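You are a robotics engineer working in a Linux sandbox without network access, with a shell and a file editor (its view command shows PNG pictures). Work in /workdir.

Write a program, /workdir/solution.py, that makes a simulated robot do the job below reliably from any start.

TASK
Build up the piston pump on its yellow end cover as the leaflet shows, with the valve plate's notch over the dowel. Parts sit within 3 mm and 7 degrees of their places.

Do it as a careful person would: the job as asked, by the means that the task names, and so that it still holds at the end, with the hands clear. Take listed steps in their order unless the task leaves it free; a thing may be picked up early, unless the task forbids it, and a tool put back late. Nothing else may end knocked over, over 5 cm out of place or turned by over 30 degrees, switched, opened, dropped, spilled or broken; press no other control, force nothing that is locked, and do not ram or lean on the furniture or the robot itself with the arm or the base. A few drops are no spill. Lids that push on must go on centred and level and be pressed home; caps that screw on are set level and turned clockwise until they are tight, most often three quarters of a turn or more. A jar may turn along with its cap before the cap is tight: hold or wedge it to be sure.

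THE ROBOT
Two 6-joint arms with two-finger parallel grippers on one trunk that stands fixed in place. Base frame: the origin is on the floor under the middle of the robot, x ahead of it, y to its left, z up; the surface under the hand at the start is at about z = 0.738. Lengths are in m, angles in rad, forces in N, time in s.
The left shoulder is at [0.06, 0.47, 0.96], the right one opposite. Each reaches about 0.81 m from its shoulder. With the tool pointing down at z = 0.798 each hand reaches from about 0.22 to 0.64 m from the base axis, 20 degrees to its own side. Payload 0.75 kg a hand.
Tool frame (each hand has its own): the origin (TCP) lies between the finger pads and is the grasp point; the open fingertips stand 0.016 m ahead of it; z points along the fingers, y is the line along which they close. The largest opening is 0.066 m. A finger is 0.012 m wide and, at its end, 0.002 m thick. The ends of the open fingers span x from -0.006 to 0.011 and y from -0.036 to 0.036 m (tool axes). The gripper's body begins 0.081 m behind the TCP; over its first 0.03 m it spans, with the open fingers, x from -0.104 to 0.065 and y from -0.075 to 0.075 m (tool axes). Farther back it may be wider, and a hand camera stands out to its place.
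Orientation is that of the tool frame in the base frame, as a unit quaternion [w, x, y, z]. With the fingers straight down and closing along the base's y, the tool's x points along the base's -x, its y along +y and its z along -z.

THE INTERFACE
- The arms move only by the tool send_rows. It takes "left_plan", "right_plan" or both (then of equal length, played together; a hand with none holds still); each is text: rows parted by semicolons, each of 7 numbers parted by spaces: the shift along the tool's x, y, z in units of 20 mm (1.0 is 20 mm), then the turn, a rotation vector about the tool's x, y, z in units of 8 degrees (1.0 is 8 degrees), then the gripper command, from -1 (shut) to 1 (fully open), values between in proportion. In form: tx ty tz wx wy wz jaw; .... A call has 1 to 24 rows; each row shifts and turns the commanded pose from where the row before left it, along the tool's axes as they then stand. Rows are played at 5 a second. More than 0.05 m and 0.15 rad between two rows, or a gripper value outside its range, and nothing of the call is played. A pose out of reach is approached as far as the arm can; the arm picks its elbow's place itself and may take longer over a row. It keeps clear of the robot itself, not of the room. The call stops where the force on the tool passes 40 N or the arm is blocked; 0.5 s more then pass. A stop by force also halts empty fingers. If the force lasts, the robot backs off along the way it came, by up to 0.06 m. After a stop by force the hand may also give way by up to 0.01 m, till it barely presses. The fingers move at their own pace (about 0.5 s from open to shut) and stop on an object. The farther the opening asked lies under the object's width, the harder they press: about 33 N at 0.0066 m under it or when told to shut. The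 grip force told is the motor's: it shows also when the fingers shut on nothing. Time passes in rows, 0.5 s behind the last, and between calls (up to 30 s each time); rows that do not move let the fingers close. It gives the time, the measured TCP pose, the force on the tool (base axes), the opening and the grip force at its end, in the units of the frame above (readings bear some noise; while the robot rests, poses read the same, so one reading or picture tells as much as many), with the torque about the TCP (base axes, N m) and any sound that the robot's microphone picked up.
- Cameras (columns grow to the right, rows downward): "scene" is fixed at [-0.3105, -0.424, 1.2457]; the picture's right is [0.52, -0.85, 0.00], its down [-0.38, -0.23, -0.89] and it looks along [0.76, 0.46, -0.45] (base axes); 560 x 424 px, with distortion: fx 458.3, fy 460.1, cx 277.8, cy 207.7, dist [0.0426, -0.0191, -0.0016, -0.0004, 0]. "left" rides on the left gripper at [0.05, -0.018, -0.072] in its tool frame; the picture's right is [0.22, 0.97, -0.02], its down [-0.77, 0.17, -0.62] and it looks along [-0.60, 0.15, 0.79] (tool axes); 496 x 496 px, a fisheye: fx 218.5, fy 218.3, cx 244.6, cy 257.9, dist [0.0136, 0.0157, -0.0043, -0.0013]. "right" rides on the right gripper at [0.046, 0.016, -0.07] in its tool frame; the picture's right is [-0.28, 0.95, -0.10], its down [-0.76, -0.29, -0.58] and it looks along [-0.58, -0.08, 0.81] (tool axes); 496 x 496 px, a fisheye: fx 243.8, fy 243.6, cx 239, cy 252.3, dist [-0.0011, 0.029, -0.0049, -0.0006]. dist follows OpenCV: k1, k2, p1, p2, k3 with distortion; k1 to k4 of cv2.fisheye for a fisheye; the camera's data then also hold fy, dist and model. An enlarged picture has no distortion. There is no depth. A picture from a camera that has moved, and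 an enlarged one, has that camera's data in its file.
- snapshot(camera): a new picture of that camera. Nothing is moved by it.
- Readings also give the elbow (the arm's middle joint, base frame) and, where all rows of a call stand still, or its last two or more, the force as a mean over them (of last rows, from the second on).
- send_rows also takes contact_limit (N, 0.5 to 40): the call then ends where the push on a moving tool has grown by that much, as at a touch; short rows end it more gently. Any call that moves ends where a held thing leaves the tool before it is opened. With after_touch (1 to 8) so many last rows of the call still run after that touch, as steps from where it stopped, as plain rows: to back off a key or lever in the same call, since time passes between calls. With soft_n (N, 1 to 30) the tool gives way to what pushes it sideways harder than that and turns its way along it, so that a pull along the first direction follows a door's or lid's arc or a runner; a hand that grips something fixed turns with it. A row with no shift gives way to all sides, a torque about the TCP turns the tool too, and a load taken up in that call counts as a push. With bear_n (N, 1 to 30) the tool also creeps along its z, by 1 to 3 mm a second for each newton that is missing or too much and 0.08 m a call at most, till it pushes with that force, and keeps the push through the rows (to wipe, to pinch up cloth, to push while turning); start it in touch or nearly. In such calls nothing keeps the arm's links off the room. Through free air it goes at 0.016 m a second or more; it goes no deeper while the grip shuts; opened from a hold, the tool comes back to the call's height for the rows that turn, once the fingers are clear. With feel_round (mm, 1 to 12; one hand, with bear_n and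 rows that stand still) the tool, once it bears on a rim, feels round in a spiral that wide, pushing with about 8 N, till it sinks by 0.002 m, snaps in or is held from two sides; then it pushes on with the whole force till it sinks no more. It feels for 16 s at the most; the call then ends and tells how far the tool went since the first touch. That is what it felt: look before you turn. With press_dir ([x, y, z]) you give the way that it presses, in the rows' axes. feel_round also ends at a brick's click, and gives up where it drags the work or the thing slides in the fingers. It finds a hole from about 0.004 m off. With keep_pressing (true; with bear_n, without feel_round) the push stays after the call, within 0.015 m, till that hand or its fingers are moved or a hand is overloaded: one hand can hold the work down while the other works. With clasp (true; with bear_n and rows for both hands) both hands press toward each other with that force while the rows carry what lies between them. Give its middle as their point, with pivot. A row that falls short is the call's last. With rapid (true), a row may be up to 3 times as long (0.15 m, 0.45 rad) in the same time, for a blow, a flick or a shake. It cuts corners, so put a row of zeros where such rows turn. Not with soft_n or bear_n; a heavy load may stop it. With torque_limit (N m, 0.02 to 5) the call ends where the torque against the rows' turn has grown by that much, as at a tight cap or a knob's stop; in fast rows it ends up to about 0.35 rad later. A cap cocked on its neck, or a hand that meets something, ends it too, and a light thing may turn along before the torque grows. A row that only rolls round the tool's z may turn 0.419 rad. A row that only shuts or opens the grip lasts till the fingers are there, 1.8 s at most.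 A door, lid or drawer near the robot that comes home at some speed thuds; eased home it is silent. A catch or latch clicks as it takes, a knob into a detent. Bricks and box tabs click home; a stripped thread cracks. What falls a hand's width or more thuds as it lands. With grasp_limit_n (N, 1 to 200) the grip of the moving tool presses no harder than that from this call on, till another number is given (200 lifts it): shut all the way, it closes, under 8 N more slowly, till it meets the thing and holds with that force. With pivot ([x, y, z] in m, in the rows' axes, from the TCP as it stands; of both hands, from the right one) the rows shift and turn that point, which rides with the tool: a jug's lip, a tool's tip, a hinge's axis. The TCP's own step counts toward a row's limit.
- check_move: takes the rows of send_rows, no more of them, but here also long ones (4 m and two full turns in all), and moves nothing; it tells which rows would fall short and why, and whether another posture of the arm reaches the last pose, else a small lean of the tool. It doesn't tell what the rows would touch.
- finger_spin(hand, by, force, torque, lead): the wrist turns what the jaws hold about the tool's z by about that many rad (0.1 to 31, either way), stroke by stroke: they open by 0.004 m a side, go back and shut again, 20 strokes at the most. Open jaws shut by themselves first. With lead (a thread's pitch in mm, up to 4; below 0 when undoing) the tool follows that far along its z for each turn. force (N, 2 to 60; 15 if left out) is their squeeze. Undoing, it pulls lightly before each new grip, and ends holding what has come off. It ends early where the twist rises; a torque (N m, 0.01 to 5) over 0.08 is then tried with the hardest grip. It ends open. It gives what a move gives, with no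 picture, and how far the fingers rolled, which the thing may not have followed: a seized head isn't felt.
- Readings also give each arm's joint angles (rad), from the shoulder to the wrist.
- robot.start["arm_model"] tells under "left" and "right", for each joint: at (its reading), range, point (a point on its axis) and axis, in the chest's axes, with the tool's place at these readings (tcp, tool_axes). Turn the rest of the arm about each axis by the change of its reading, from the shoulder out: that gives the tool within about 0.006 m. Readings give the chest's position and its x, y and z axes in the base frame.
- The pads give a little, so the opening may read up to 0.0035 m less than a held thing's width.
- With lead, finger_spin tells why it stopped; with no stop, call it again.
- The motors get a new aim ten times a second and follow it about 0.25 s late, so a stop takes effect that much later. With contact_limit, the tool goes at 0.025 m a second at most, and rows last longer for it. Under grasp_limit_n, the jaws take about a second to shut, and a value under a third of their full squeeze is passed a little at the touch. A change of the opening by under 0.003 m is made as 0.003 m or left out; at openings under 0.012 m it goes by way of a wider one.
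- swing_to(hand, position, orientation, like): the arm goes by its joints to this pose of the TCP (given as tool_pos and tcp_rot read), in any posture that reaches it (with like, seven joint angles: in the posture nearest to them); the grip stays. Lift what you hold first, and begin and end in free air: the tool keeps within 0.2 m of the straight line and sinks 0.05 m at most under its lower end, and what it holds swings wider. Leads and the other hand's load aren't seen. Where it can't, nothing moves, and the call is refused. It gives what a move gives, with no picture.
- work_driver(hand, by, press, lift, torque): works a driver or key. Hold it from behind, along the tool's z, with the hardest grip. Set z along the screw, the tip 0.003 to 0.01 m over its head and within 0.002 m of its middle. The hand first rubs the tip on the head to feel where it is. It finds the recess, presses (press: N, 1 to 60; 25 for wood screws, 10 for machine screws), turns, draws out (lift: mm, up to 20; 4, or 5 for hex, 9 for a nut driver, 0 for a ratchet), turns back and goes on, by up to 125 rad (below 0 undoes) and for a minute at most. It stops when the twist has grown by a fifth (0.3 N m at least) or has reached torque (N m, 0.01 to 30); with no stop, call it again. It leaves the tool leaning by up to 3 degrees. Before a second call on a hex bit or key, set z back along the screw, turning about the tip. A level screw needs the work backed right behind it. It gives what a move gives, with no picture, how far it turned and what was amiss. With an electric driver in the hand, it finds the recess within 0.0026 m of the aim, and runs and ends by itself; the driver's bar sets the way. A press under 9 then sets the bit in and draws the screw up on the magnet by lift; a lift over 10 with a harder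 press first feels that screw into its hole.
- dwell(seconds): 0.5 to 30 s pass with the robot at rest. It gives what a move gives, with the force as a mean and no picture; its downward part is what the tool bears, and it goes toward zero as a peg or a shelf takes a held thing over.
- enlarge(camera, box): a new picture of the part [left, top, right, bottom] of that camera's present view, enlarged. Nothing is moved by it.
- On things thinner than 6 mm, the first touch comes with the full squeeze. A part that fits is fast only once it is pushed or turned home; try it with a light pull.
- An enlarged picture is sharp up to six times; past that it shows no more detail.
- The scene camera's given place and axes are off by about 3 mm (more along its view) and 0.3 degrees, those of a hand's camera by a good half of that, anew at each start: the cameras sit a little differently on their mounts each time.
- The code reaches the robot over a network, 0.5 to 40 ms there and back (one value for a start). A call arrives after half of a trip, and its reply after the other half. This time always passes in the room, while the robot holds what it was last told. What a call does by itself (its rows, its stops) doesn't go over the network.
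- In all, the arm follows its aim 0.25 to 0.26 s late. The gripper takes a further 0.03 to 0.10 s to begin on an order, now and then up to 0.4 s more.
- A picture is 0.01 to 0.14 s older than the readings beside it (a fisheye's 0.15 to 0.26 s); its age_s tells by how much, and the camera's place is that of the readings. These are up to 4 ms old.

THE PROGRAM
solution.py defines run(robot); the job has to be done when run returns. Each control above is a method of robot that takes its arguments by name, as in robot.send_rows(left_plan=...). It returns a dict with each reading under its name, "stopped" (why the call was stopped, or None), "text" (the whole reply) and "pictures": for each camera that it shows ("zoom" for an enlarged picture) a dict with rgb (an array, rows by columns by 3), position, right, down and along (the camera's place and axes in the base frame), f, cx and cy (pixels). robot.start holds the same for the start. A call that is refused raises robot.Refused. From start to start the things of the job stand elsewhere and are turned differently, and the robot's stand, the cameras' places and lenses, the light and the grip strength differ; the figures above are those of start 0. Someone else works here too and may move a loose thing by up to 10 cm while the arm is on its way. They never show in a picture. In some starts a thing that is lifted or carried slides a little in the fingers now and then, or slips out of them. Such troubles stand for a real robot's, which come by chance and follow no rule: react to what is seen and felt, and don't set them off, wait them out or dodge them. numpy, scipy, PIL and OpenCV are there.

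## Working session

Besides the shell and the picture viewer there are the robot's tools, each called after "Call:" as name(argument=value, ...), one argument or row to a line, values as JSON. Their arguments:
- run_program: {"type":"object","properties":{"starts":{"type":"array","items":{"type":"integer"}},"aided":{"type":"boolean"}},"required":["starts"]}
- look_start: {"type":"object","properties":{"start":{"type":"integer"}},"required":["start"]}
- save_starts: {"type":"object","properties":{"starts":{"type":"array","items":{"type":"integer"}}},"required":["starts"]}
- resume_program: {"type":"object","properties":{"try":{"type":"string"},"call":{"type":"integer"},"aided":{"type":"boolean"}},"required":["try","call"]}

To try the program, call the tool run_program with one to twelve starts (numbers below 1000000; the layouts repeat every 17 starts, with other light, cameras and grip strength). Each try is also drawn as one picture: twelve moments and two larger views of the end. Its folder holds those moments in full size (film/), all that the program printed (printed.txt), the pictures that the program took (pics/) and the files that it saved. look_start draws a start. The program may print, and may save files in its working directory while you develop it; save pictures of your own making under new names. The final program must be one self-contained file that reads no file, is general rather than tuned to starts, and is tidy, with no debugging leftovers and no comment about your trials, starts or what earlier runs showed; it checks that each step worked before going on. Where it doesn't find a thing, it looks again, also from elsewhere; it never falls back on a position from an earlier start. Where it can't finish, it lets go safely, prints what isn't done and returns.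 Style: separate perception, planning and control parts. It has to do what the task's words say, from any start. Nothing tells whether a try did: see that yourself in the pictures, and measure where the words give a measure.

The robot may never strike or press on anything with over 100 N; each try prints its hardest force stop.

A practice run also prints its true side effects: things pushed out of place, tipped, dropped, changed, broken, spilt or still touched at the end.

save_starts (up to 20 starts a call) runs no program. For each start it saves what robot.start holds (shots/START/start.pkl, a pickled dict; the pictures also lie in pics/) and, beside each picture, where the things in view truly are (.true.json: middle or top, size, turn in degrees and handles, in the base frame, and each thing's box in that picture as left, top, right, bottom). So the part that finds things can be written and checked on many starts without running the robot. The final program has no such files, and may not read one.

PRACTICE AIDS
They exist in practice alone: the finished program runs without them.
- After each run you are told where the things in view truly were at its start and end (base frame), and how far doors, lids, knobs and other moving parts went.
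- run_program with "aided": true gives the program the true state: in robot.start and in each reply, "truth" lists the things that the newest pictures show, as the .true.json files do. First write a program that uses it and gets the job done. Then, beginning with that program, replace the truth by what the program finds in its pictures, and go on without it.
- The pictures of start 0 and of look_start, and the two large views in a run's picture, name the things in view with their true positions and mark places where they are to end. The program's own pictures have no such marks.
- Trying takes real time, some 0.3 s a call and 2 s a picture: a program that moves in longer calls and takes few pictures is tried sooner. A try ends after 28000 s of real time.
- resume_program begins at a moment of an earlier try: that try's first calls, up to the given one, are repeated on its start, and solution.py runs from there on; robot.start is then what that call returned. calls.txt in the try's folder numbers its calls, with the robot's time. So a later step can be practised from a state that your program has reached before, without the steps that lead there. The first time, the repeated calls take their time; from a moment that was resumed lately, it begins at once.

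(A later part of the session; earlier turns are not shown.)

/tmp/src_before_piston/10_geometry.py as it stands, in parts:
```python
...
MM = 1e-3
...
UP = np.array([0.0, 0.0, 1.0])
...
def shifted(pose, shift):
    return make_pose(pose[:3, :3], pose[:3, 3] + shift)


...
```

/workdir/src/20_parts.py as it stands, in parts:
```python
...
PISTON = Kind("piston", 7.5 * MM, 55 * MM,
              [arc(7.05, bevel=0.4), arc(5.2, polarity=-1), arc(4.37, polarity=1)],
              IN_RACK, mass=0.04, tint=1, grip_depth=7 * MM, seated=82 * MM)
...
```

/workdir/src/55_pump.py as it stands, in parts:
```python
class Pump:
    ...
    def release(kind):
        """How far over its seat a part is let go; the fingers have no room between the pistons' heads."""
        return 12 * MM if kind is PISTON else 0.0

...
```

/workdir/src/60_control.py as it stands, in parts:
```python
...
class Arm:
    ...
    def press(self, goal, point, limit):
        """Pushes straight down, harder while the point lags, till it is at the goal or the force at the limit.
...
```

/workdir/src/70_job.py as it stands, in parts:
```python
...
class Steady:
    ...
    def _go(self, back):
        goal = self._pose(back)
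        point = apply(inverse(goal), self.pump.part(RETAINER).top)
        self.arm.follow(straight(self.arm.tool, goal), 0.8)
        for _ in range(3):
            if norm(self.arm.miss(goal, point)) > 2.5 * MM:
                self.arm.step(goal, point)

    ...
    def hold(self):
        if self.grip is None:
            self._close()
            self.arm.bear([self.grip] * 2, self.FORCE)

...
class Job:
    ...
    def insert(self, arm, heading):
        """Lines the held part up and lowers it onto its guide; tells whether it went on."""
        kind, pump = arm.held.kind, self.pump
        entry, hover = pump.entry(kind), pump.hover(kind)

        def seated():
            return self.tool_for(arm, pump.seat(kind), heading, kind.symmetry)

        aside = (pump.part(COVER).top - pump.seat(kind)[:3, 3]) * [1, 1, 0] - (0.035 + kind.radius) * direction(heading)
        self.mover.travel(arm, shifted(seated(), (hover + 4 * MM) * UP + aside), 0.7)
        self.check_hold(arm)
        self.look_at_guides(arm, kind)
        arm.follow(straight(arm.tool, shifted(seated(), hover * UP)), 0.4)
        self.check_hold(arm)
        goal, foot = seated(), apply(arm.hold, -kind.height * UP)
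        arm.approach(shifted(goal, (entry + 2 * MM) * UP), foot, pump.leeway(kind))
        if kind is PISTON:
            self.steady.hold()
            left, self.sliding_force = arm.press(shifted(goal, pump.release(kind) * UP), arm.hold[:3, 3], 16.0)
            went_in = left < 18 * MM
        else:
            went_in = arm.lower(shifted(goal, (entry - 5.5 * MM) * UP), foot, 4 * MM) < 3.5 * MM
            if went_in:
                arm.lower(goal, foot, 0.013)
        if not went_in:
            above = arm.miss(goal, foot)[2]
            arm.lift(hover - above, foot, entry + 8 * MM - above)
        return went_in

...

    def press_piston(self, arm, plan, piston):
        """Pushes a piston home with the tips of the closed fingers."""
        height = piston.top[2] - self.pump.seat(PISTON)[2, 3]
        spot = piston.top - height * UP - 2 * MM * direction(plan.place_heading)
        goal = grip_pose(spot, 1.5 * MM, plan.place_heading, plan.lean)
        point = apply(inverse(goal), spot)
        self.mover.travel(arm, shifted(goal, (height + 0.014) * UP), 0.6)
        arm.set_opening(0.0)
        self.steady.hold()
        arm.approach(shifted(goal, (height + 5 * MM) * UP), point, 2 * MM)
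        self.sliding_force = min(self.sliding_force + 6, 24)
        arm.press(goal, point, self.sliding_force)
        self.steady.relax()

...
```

```bash
cd /workdir; cat src/60_control.py; cat dev/hooks.py dev/resume.py dev/x1.py tools/build.sh tools/t.sh; ls runs tools
```

```text
# ------------------------------------------------------------------------------------------------
# Control
# ------------------------------------------------------------------------------------------------

class Failed(Exception):
    """A step did not work."""


class Stopped(Failed):
    """The robot ended a move early."""


class Lost(Failed):
    """A part is not where it was last seen."""

    def __init__(self, thing, place):
        super().__init__(f"the {thing.kind.name} is no longer where it was")
        self.thing, self.place = thing, place


def read_tool(reply, hand):
    w, *axis = np.array(reply[hand + "_tcp_rot"]) / norm(reply[hand + "_tcp_rot"])
    cross = skew(axis)
    return make_pose(np.eye(3) + 2 * w * cross + 2 * cross @ cross, reply[hand + "_tool_pos"])


class Slack:
    """Learns how far each joint's aim has to lead it.

    The lead is a slow drift, a sag under weight, friction against the way it goes, and an
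    offset that comes anew whenever the robot is asked for another orientation.
    """

    FRICTION = np.array([4.5, 13, 7, 1.5, 1.5, 1.5]) * 1e-3
    OFFSET = np.array([2, 3, 4.5, 5, 5, 5]) * 1e-3
    NOISE = np.array([0.9, 2, 1.6, 1.5, 1.5, 1.5]) * 1e-3

    def __init__(self):
        self.terms = np.outer(self.FRICTION, [0, 0, 1, 0])
        self.covariance = np.array([np.diag([0.01, 0.004, 0.3 * f, 0])**2 for f in self.FRICTION])

    def lead(self, torques, ways):
        return self.terms[:, 0] + self.terms[:, 1] * torques + self.terms[:, 2] * ways + self.terms[:, 3]

    def doubt(self):
        self.covariance[:, 0, 0] += 0.008**2

    def renew_offset(self):
        self.terms[:, 3] = self.covariance[:, 3] = self.covariance[:, :, 3] = 0
        self.covariance[:, 3, 3] = self.OFFSET**2

    def learn(self, leads, torques, ways, travel):
        for joint, (terms, covariance) in enumerate(zip(self.terms, self.covariance)):
            covariance[0, 0] += 0.004**2 * travel
            covariance[3, 3] += (0.5 * self.NOISE[joint])**2
            features = np.array([1, torques[joint], ways[joint], 1])
            surprise = leads[joint] - terms @ features
            if ways[joint]:
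                gain = covariance @ features / (features @ covariance @ features + self.NOISE[joint]**2)
                terms += gain * surprise
                covariance -= np.outer(gain, features @ covariance)
                terms[2] = max(terms[2], 0.2 * self.FRICTION[joint])
            else:
                terms[3] += surprise - np.clip(surprise, -terms[2], terms[2])


class Arm:
    """Moves one arm to true poses, works its gripper and takes its pictures."""

    ROW_SHIFT, ROW_TURN = 0.04, 0.13
    LEAST_MOVE = 0.0007
    IDLE_COST = np.array([150, 400, 200])
    STIFFNESS = np.array([210, 210, 200, 65, 70, 20])
    PRESS_GAIN = 550
    PRECISION = spread_of(0.25 * MM, 1.0 * MM, 0.7 * DEG, 1.0 * DEG)

    def __init__(self, robot, hand, calibration):
        self.robot, self.hand, self.calibration = robot, hand, calibration
        self.chain = CHAINS[hand]
        self.slack = Slack()
        self.jaw = 1.0
        self.held = None    # the thing in the fingers
        self.hold = None    # its pose in the tool frame
        self.lens = Lens(robot.start["pictures"][hand])
        self._read(robot.start)
        self.aim = self.joints

    @property
    def load(self):
        return self.held.kind.mass if self.held else 0.0

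    @property
    def stance(self):
        return Stance(self.hand, self.joints, self.load)

    @property
    def tool(self):
        return self.calibration.tool(self.stance)

    @property
    def camera(self):
        return self.calibration.camera(self.stance)

    @property
    def grips(self):
        """Whether the fingers stand as far apart as the held part is wide."""
        return -5.5 * MM < self.opening - 2 * self.held.kind.radius < 1.5 * MM

    def _read(self, reply):
        """Takes the joint angles that agree best with all of the rounded readings."""
        joints = np.delete(np.array(reply[self.hand + "_joint angles"], float), 2)
        back = inverse(self.chain.forward(joints))
        weights = np.array([10, 10, 10, 1, 1, 1])
        rows = np.vstack([adjoint(back) @ self.chain.screws(joints) * weights[:, None], np.eye(6)])
        wanted = np.append(to_motion(back @ read_tool(reply, self.hand)) * weights, np.zeros(6))
        self.joints = joints + np.linalg.lstsq(rows, wanted, rcond=None)[0]
        self.opening = reply[self.hand + "_width"]
        self.upward_force = reply[self.hand + "_ft_force"][2]

    def _rows(self, start, end, jaw):
        motion = to_motion(inverse(self.chain.forward(start)) @ self.chain.forward(end))
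        if norm(motion[:3]) > 0.049 or norm(motion[3:]) > 0.148:
            middle = (start + end) / 2
            return self._rows(start, middle, jaw) + self._rows(middle, end, jaw)
        return [" ".join(f"{v:.6f}" for v in (*motion[:3] / 0.02, *motion[3:] / (8 * DEG), jaw))]

    def _send(self, aims, jaws=None):
        """Plays one row for each set of joint aims."""
        rows = []
        for aim, jaw in zip(aims, [self.jaw] * len(aims) if jaws is None else jaws):
            aim = np.clip(self.aim + wrap(aim - self.aim), Chain.LOWER, Chain.UPPER)
            rows += self._rows(self.aim, aim, jaw)
            self.aim, self.jaw = aim, jaw
        for first in range(0, len(rows), 24):
            reply = self.robot.send_rows(**{self.hand + "_plan": "; ".join(rows[first:first + 24])})
            self._read(reply)
            if reply["stopped"] or "out of reach" in reply["text"]:
                self.aim = self.joints
                self.slack.doubt()
                raise Stopped(reply["stopped"] or "the arm cannot go there")

    def _lead(self, joints, ways):
        return self.slack.lead(self.chain.weight_torques(joints, self.load), ways)

    def _push_torques(self, joints, force):
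        return self.chain.weight_torques(joints, force / 9.81) - self.chain.weight_torques(joints, 0)

    def _drive(self, aims, ways, free=True):
        """Plays the aims and, in free air, learns from where the joints end."""
        before = self.joints
        self._send(aims)
        if free:
            self.slack.learn(self.aim - self.joints, self.chain.weight_torques(self.joints, self.load),
                             ways * (abs(self.joints - before) > self.LEAST_MOVE), norm(self.joints - before))

    def _joints_for(self, tool):
        return self.calibration.joints(self.hand, tool, self.load)

    def follow(self, poses, speed=1.0):
        """Moves through the poses, starting and ending gently."""
        steps = [to_motion(inverse(a) @ b) for a, b in zip(poses, poses[1:])]
        rows = np.cumsum([0] + [max(norm(s[:3]) / self.ROW_SHIFT, norm(s[3:]) / self.ROW_TURN)
                                for s in steps]) / speed
        count = int(rows[-1]) + 3
        pace = np.minimum(np.minimum(np.arange(count), np.arange(count)[::-1]) + 1, 3)
        marks = np.append(0, np.cumsum(pace)) * rows[-1] / pace.sum()
        knots = np.unwrap([self._joints_for(tool) for tool in poses], axis=0)
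        path = np.column_stack([np.interp(marks, rows, column) for column in knots.T])
        change = np.diff(path, axis=0)
        ways = np.sign(change) * (abs(change) > self.LEAST_MOVE)
        self.slack.renew_offset()
        self._drive([joints + self._lead(joints, way) for joints, way in zip(path[1:], ways)], ways[-1])

    def bear(self, poses, force):
        """Plays one row for each pose while the hand presses down with about that force."""
        aims = []
        for joints in map(self._joints_for, poses):
            torques = self._push_torques(joints, force)
            aims.append(joints + torques / self.STIFFNESS + self._lead(joints, np.clip(torques, -1, 1)))
        self._send(aims)

    def _best_shift(self, goal, point):
        """The shift of the aim that brings the point (in the tool frame) nearest to the goal.

        While one of the first three joints is held by friction, the wrist alone answers a shift,
        and tips the tool. Returns the shift, the way each joint goes, and the motion left over.
        """
        tool = self.tool
        wrist = apply(tool, -Chain.HAND * UP)
        screws = adjoint(upright(-wrist)) @ self.chain.screws(self._joints_for(tool))
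        axes, carry = screws[3:, :3], screws[:3, :3]
        sliding = np.vstack([carry, np.zeros((3, 3))]) / self.PRECISION[:, None]
        stuck = np.vstack([skew(apply(tool, point) - wrist) @ axes, -axes]) / self.PRECISION[:, None]
        wanted = np.append(-self.miss(goal, point), to_motion(goal @ inverse(tool))[3:]) / self.PRECISION
        low, high = ((self.joints + self._lead(self.joints, way) - self.aim)[:3] for way in (-1, 1))
        options = []
        for ways in map(np.array, itertools.product((-1, 0, 1), repeat=3)):
            change = np.where(ways > 0, high, low) * abs(ways)
            effect = np.vstack([np.where(ways, sliding, stuck), np.diag(np.where(ways, 1, self.IDLE_COST))])
            change += np.linalg.lstsq(effect, np.append(wanted - stuck @ change, np.zeros(3)), rcond=None)[0]
            idle = np.clip(change, low, high)
            left = wanted - sliding @ (change - idle) - stuck @ idle
            doubt = 0.2 * (sliding - stuck) * idle**2 / (high - low)
            moves = np.append(change - idle, -np.linalg.solve(screws[3:, 3:], axes @ change))
            options.append((left @ left + (doubt**2).sum(), carry @ change, np.sign(moves), left * self.PRECISION))
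        return min(options, key=lambda option: option[0])[1:]

    def step(self, goal, point, free=True, push=0.0):
        """One short move toward a pose, keeping up a downward push; the aim is turned only if need be."""
        if norm(self.miss(goal, point)[:2]) > 0.025:
            raise Stopped("the arm does not follow")
        shift, ways, left = self._best_shift(goal, point)
        count = int(norm(self.miss(goal, point)) / (4 * MM if free else 2 * MM)) + 1
        shares = np.append(np.arange(1, count + 1) / count, 1)
        if norm(left[3:]) < 1.3 * DEG and abs(left[2]) < 2.5 * MM:
            aims = [self.chain.solve(shifted(self.chain.forward(self.aim), share * shift)) for share in shares]
        else:
            change = wrap(self._joints_for(goal) - self.joints)
            ways = np.sign(change)
            self.slack.renew_offset()
            lead = self._lead(self.joints, ways) + self._push_torques(self.joints, push) / self.STIFFNESS
            aims = [self.joints + share * change + lead for share in shares]
        self._drive(aims, ways, free)

    def miss(self, goal, point):
        return apply(self.tool, point) - apply(goal, point)

    def approach(self, goal, point, tolerance):
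        """Comes down onto a pose in free air, and again from higher while the point ends too far aside."""
        for rise in np.array([0, 14, 14, 14, 14, 14]) * MM:
            if rise:
                self.step(shifted(goal, rise * UP), point)
            for height in np.array([36, 24, 14, 9, 5.5, 3, 1, 0]) * MM:
                if self.miss(goal, point)[2] > height + 0.7 * MM:
                    self.step(shifted(goal, height * UP), point)
                *aside, above = self.miss(goal, point)
                if above < 1.7 * MM and norm(aside) < tolerance:
                    return
                if above > height + 0.011:
                    raise Stopped("something is in the way")
            tolerance *= 1.1

    def lower(self, goal, point, stride, force=6.0):
        """Goes down until the point is at the goal or something bears that force; returns the height left."""
        stalls, unloaded = 0, self.upward_force
        while (left := self.miss(goal, point)[2]) > 0.8 * MM:
            push = self.upward_force - unloaded
            if stalls > 5 or push > force + (0 if stalls > 1 else 8):
                break
            drop = min(stride, 0.6 * left + 1.2 * MM, left + 0.3 * MM) + min(stalls, 2) * 1.5 * MM
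            self.step(shifted(goal, (left - drop) * UP), point, False, max(push - 1, 0))
            stalls = stalls + 1 if left - self.miss(goal, point)[2] < 0.6 * MM else 0
        return left

    def press(self, goal, point, limit):
        """Pushes straight down, harder while the point lags, till it is at the goal or the force at the limit.

        Returns the height left and the force reached.
        """
        force = 0.0
        while (left := self.miss(goal, point)[2]) > 0 and force < limit:
            aim = shifted(goal, max(left - 5 * MM, -2.5 * MM) * UP)
            self.bear([aim], force)
            force = max(force + self.PRESS_GAIN * self.miss(aim, point)[2], 0)
        self.ease()
        return left, force

    def ease(self):
        """Takes the push off what the hand touches."""
        self.bear([self.tool] * 2, 0.0)

    def lift(self, height, point, gentle=0.0):
        """Goes straight up, in short corrected steps over the first, gentle part of the way."""
        start = self.tool
        for rise in np.linspace(0, gentle, int(gentle / 0.011) + 2)[1:] if gentle else []:
            self.step(shifted(start, rise * UP), point, free=False)
        if height > gentle + 2 * MM:
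            self.follow(straight(self.tool, shifted(start, height * UP)), 0.4)

    def settle(self):
        """Waits until the arm has stopped creeping."""
        for _ in range(4):
            before = self.tool
            self._send([self.aim])
            if norm(self.tool[:3, 3] - before[:3, 3]) < 0.35 * MM:
                return

    def set_opening(self, opening, rows=1):
        """Opens or closes the fingers over that many rows and waits for them."""
        jaw = float(np.clip(2 * opening / FULL_OPENING - 1, -1, 1))
        if abs(jaw - self.jaw) > 0.01:
            now = np.clip(2 * self.opening / FULL_OPENING - 1, -1, 1)
            jaws = [*np.linspace(now, jaw, rows + 1)[1:], jaw]
            self._send([self.aim] * len(jaws), jaws)

    def _view(self, picture, plane):
        tool = camera_pose(picture) @ inverse(self.calibration.nominal_mounts[self.hand])
        stance = Stance(self.hand, self.chain.solve(tool), self.load)
        return View(picture, stance, self.calibration.mount(self.hand), self.opening,
                    inverse(self.calibration.camera(stance)) @ plane)

    def snapshot(self):
        picture = self.robot.snapshot(camera=self.hand)["pictures"][self.hand]
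        return self._view(picture, upright(self.calibration.table * UP))

    def zoom(self, pose, radius, depth):
        """An enlarged view of a disc and that depth under it; None if it is out of the picture."""
        local = inverse(self.camera) @ pose
        if local[2, 3] < np.cos(Lens.FIELD) * norm(local[:3, 3]):
            return None
        box = self.lens.box_round(apply(local, cylinder_points(radius, depth)))
        picture = self.robot.enlarge(camera=self.hand, box=box)["pictures"]["zoom"]
        return self._view(picture, pose @ upright(-depth * UP))


# ---- development hooks ----
import pickle, time, traceback, functools, copy
cv2.setNumThreads(1)
np.set_printoptions(precision=2, suppress=True, linewidth=220)
PICS=[];LOG=[];CALL=[0];TRUTH=[];NOW=[0.];JOB=[None];T0=time.time()
class _Robot:
    def __init__(s,r): s._r=r;s.start=r.start;s.Refused=r.Refused;s.note(r.start)
    def note(s,rep):
        for t in rep.get('truth',[]) or []:
            TRUTH[:]=[o for o in TRUTH if not(o['name']==t['name'] and ('piston' not in t['name'] or 'block' in t['name'] or norm(np.subtract(o['centre'],t['centre']))<.005))]+[t]
    def __getattr__(s,n):
        def f(**k):
            rep=getattr(s._r,n)(**k);CALL[0]+=1;s.note(rep);NOW[0]=rep.get('time',NOW[0])
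            for c,p in (rep.get('pictures') or {}).items(): p['call']=CALL[0];p['cam']=c;PICS.append(CALL[0])
            if rep.get('stopped') or 'ound' in rep.get('text','').replace('round',''): say('REPLY',rep.get('stopped'),[l for l in rep['text'].split('\n') if 'ound' in l])
            return rep
        return f
TRACE=open('trace.txt','w')
def say(*a): print('%4d %4.0f/%.0f'%(CALL[0],NOW[0],time.time()-T0),*a,flush=True,file=TRACE)
def wrapm(cls,name,after=None,before=None):
    old=getattr(cls,name)
    def f(*a,**k):
        if before: before(*a,**k)
        r=old(*a,**k)
        if after: after(r,*a,**k)
        return r
    setattr(cls,name,f)
def _v(r,v,p,st,mount,op,plane):
    v.pic={k:x for k,x in p.items() if k!='rgb'};v.op=op
    LOG.append(dict(t='view',pic=v.pic,hand=st.hand,joints=st.joints,load=st.load,mount=mount,op=op,plane=plane,cam=JOB[0].calibration.camera(st),table=JOB[0].calibration.table))
wrapm(View,'__init__',_v)
wrapm(Job,'__init__',before=lambda j,r:JOB.__setitem__(0,j))
_locate=locate
def locate(view,kind,guess,reach,yaws,lifts=(0.,),tilt=.5*DEG):
    f=_locate(view,kind,guess,reach,yaws,lifts,tilt)
    LOG.append(dict(t='fit',pic=view.pic,kind=kind.name if kind not in ROTORS else 'rotor%d'%ROTORS.index(kind),guess=guess,reach=reach,yaws=yaws,lifts=lifts,tilt=tilt,clear=cv2.imencode('.png',view.clear)[1],pose=f and f.pose,q=f and f.quality,cam=JOB[0].calibration.camera(view.stance)))
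    if f: d=to_motion(inverse(guess)@f.pose);say('  fit',view.stance.hand[0],kind.name,'q%.2f'%f.quality,d[:3]/MM,d[3:]/DEG)
    else: say('  fit',kind.name,None)
    return f
wrapm(Arm,'_send',lambda r,a,*x:LOG.append(dict(t='send',call=CALL[0],hand=a.hand,aim=a.aim,joints=a.joints,tool=a.tool,op=a.opening,terms=a.slack.terms.copy(),load=a.load,ft=a._ft)))
wrapm(Arm,'_read',lambda r,a,rep:setattr(a,'_ft',np.r_[rep[a.hand+'_ft_force'],rep[a.hand+'_ft_torque']]))
wrapm(Arm,'_drive',lambda r,a,path,ways,*x:LOG[-1].update(ways=ways,n=len(path)))
wrapm(Arm,'_best_shift',lambda r,a,*x:setattr(a,'_b',r))
def _st(r,a,g,p,*x,**k):
    LOG[-1].update(miss=a.miss(g,p),turn=to_motion(inverse(g)@a.tool)[3:],b=a._b);say('    step',a.miss(g,p)/MM,LOG[-1]['turn']/DEG,'f %.1f'%a.upward_force)
wrapm(Arm,'step',_st)
wrapm(Arm,'follow',lambda r,a,P,*x,**k:say('    follow',P[-1][:3,3]/MM,(a.tool[:3,3]-P[-1][:3,3])/MM))
wrapm(Arm,'set_opening',lambda r,a,o,*x,**k:say('    open %.1f -> %.1f'%(o/MM,a.opening/MM)))
wrapm(Job,'pick',before=lambda j,t,p,*x,**k:say('PICK',t.kind.name,t.top/MM,p.hand,'lean %.0f head %.0f -> %.0f cost %.2f'%(p.lean/DEG,wrap(p.pick_heading)/DEG,wrap(p.place_heading)/DEG,p.cost),'real %.0f cpu %.0f'%(time.time()-T0,time.process_time())))
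wrapm(Bench,'record',lambda r,b,t,f,*x,**k:say('  rec',t.kind.name,t.top/MM,'%.1f'%(yaw_of(t.pose)/DEG),'dz %.1f'%((b.pose_of(f)[2,3]-t.top[2])/MM)))
wrapm(Bench,'observe_held',lambda r,b,a:say('  HELD',a.held.kind.name,r,to_motion(a.hold@inverse(a._h))[3:]/DEG,(a.hold-a._h)[:3,3]/MM,'tilt %.1f'%(tilt_of(a.tool@a.hold)/DEG),'M %.2f'%norm(a._ft[3:5])),lambda b,a:setattr(a,'_h',a.hold))
wrapm(Job,'insert',lambda r,j,a,*x:say('INSERT',a.held.kind.name,r))
wrapm(Bench,'observe_rotor',lambda r,b,a:say('  ROTOR',a.hand,r,(b.all(RETAINER)[0].top-b.all(COVER)[0].top)/MM,'%.1f'%(yaw_of(b.all(RETAINER)[0].pose)/DEG)))
wrapm(Bench,'find_over',lambda r,b,a,k,seat,*x:say('SITS',k.name,None if r is None else (r-seat)[:3,3]/MM,'' if r is None else '%.1f'%(wrap(yaw_of(r)-yaw_of(seat),TURN/max(k.symmetry,1))/DEG)))
wrapm(Arm,'lower',lambda r,a,*x,**k:say('  LOWER %.1f f %.1f -> %.1f'%(r/MM,a._f0,a.upward_force)),lambda a,*x,**k:setattr(a,'_f0',a.upward_force))
wrapm(Steady,'hold',lambda r,s:say('STEADY %.0f %.0f'%(s.heading/DEG,s.lean/DEG),s.arm._ft))
wrapm(Arm,'press',lambda r,a,g,p,l:say('  PRESS left %.1f force %.1f/%.1f'%(r[0]/MM,r[1],l),a.miss(g,p)/MM))
wrapm(Arm,'bear',lambda r,a,P,f:say('    bear',a.hand[0],'%.1f'%f,a.tool[2,3]/MM,(a.tool-P[-1])[:3,3]/MM,a.upward_force))
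wrapm(Failed,'__init__',lambda r,e,*x:say('TROUBLE',*x))
class _P(pickle.Pickler):
    def persistent_id(s,o):
        if isinstance(o,_Robot): return 'ROBOT'
        if isinstance(o,Kind) or (isinstance(o,type) and globals().get(o.__name__) is o): return [k for k,v in globals().items() if v is o][0]
class _U(pickle.Unpickler):
    def persistent_load(s,n): return globals()[n]
def _ck(j,k): say('CHECKPOINT',k.name);_P(open('ck_%d.pkl'%CALL[0],'wb'),1).dump(j)
wrapm(Job,'fit',before=_ck)
_run=run
def run(robot):
    try: _run(_Robot(robot))
    except BaseException: print(traceback.format_exc()[-300:]);say(traceback.format_exc())
    finally:
        c=JOB[0].calibration
        say('END real %.0f cpu %.0f'%(time.time()-T0,time.process_time()))
        pickle.dump(dict(log=LOG,piccalls=PICS,truth=TRUTH,errors=c.errors,table=c.table,mounts=c.nominal_mounts,things=[(t.kind.name,t.pose,t.fitted) for t in JOB[0].bench.things]),open('log.pkl','wb'))
def _load(robot):
    global ROBOT
    import base64,zlib,io
    ROBOT=robot;job=JOB[0]=_U(io.BytesIO(zlib.decompress(base64.b64decode(CK)))).load();CALL[0]=CKCALL
    return job
def _run(robot):
    job=_load(robot)
    job.assemble()
def _run(robot):
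    job=_load(robot);job.steady=Steady(job.pump,job.mover);job.bench.standing_hand=[]
    r=job.pump.part(RETAINER);r.pose=upright([*r.top[:2],job.pump.part(COVER).top[2]+.077],yaw_of(r.pose))
    job.assemble()
    for arm in job.mover.arms.values(): job.mover.park(arm)
def _lim(j,k):
    if time.time()-T0>2400: raise SystemExit
wrapm(Job,'fit',before=_lim)
#!/bin/bash
# [CK=runs/X/ck_N.pkl] build.sh [dev files...]  -> solution.py
cd /workdir; cat src/[0-9]*.py > solution.py
if [ -n "$CK" ]; then python3 -c "
import base64,zlib,re
print('\n\nCK=%r;CKCALL=%s'%(base64.b64encode(zlib.compress(open('$CK','rb').read())),re.findall(r'ck_(\d+)','$CK')[0]))" >> solution.py; fi
for f in "$@"; do cat dev/$f.py >> solution.py; done; python3 -c "import ast;ast.parse(open('solution.py').read())" && wc -l solution.py
#!/bin/bash
# t.sh PATTERN [run prefix] [width]
grep -hE "$1" /workdir/runs/${2:-$(ls /workdir/runs | tail -1 | cut -c1-3)*}/trace.txt | sed 's/\(\.[0-9]\)[0-9]* /\1 /g; s/\(\.[0-9]\)[0-9]*\]/\1]/g; s/  */ /g; s/\[ /[/g; s/ \]/]/g' | cut -c1-${3:-130}
runs:
002_start0
003_start0
004_start0
004_start13
004_start4
005_start0
005_start4
006_start4
007_start13
008_start10
009_start10
009_start3
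010_start10
010_start3
011_start10
011_start3
012_start0
012_start10
012_start3
012_start8
013_start1
013_start2
013_start3
013_start5
014_start1
015_start1
016_start2
017_start2
018_start1
018_start10
018_start2
018_start3
018_start5
019_start2
020_start2
021_start2
022_start2
024_start2
025_start2
026_start2
027_start2
028_start2
029_start2
030_start2
031_start2
032_start2
033_start1
034_start10
035_start10
036_start10
037_start10
038_start10
039_start10

tools:
build.sh
fits.py
lib.py
m1.py
m2.py
m3.py
m4.py
m5.py
mont.py
pics.py
plot.py
refit.py
steps.py
sub.py
t.sh
truth.py
x.sh
```

```bash
cd /workdir; python3 - <<'E'
from tools.sub import sub
sub('70_job.py','''            left, self.sliding_force = arm.press(shifted(goal, pump.release(kind) * UP), arm.hold[:3, 3], 16.0)
            went_in = left < 18 * MM''','''            went_in = arm.press(shifted(goal, pump.release(kind) * UP), arm.hold[:3, 3], 16.0)[0] < 18 * MM''')
sub('70_job.py','''    def press_piston(self, arm, plan, piston):''','''    def press_piston(self, arm, plan, piston, force):''')
sub('70_job.py','''        self.sliding_force = min(self.sliding_force + 6, 24)
        arm.press(goal, point, self.sliding_force)''','''        arm.press(goal, point, force)''')
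sub('70_job.py','''        for _ in range(3):
            if kind is PISTON:
                self.press_piston(arm, plan, thing)''','''        for force in (20.0, 25.0, 30.0):
            if kind is PISTON:
                self.press_piston(arm, plan, thing, force)''')
E
tools/build.sh hooks
```

```text
2129 solution.py
```

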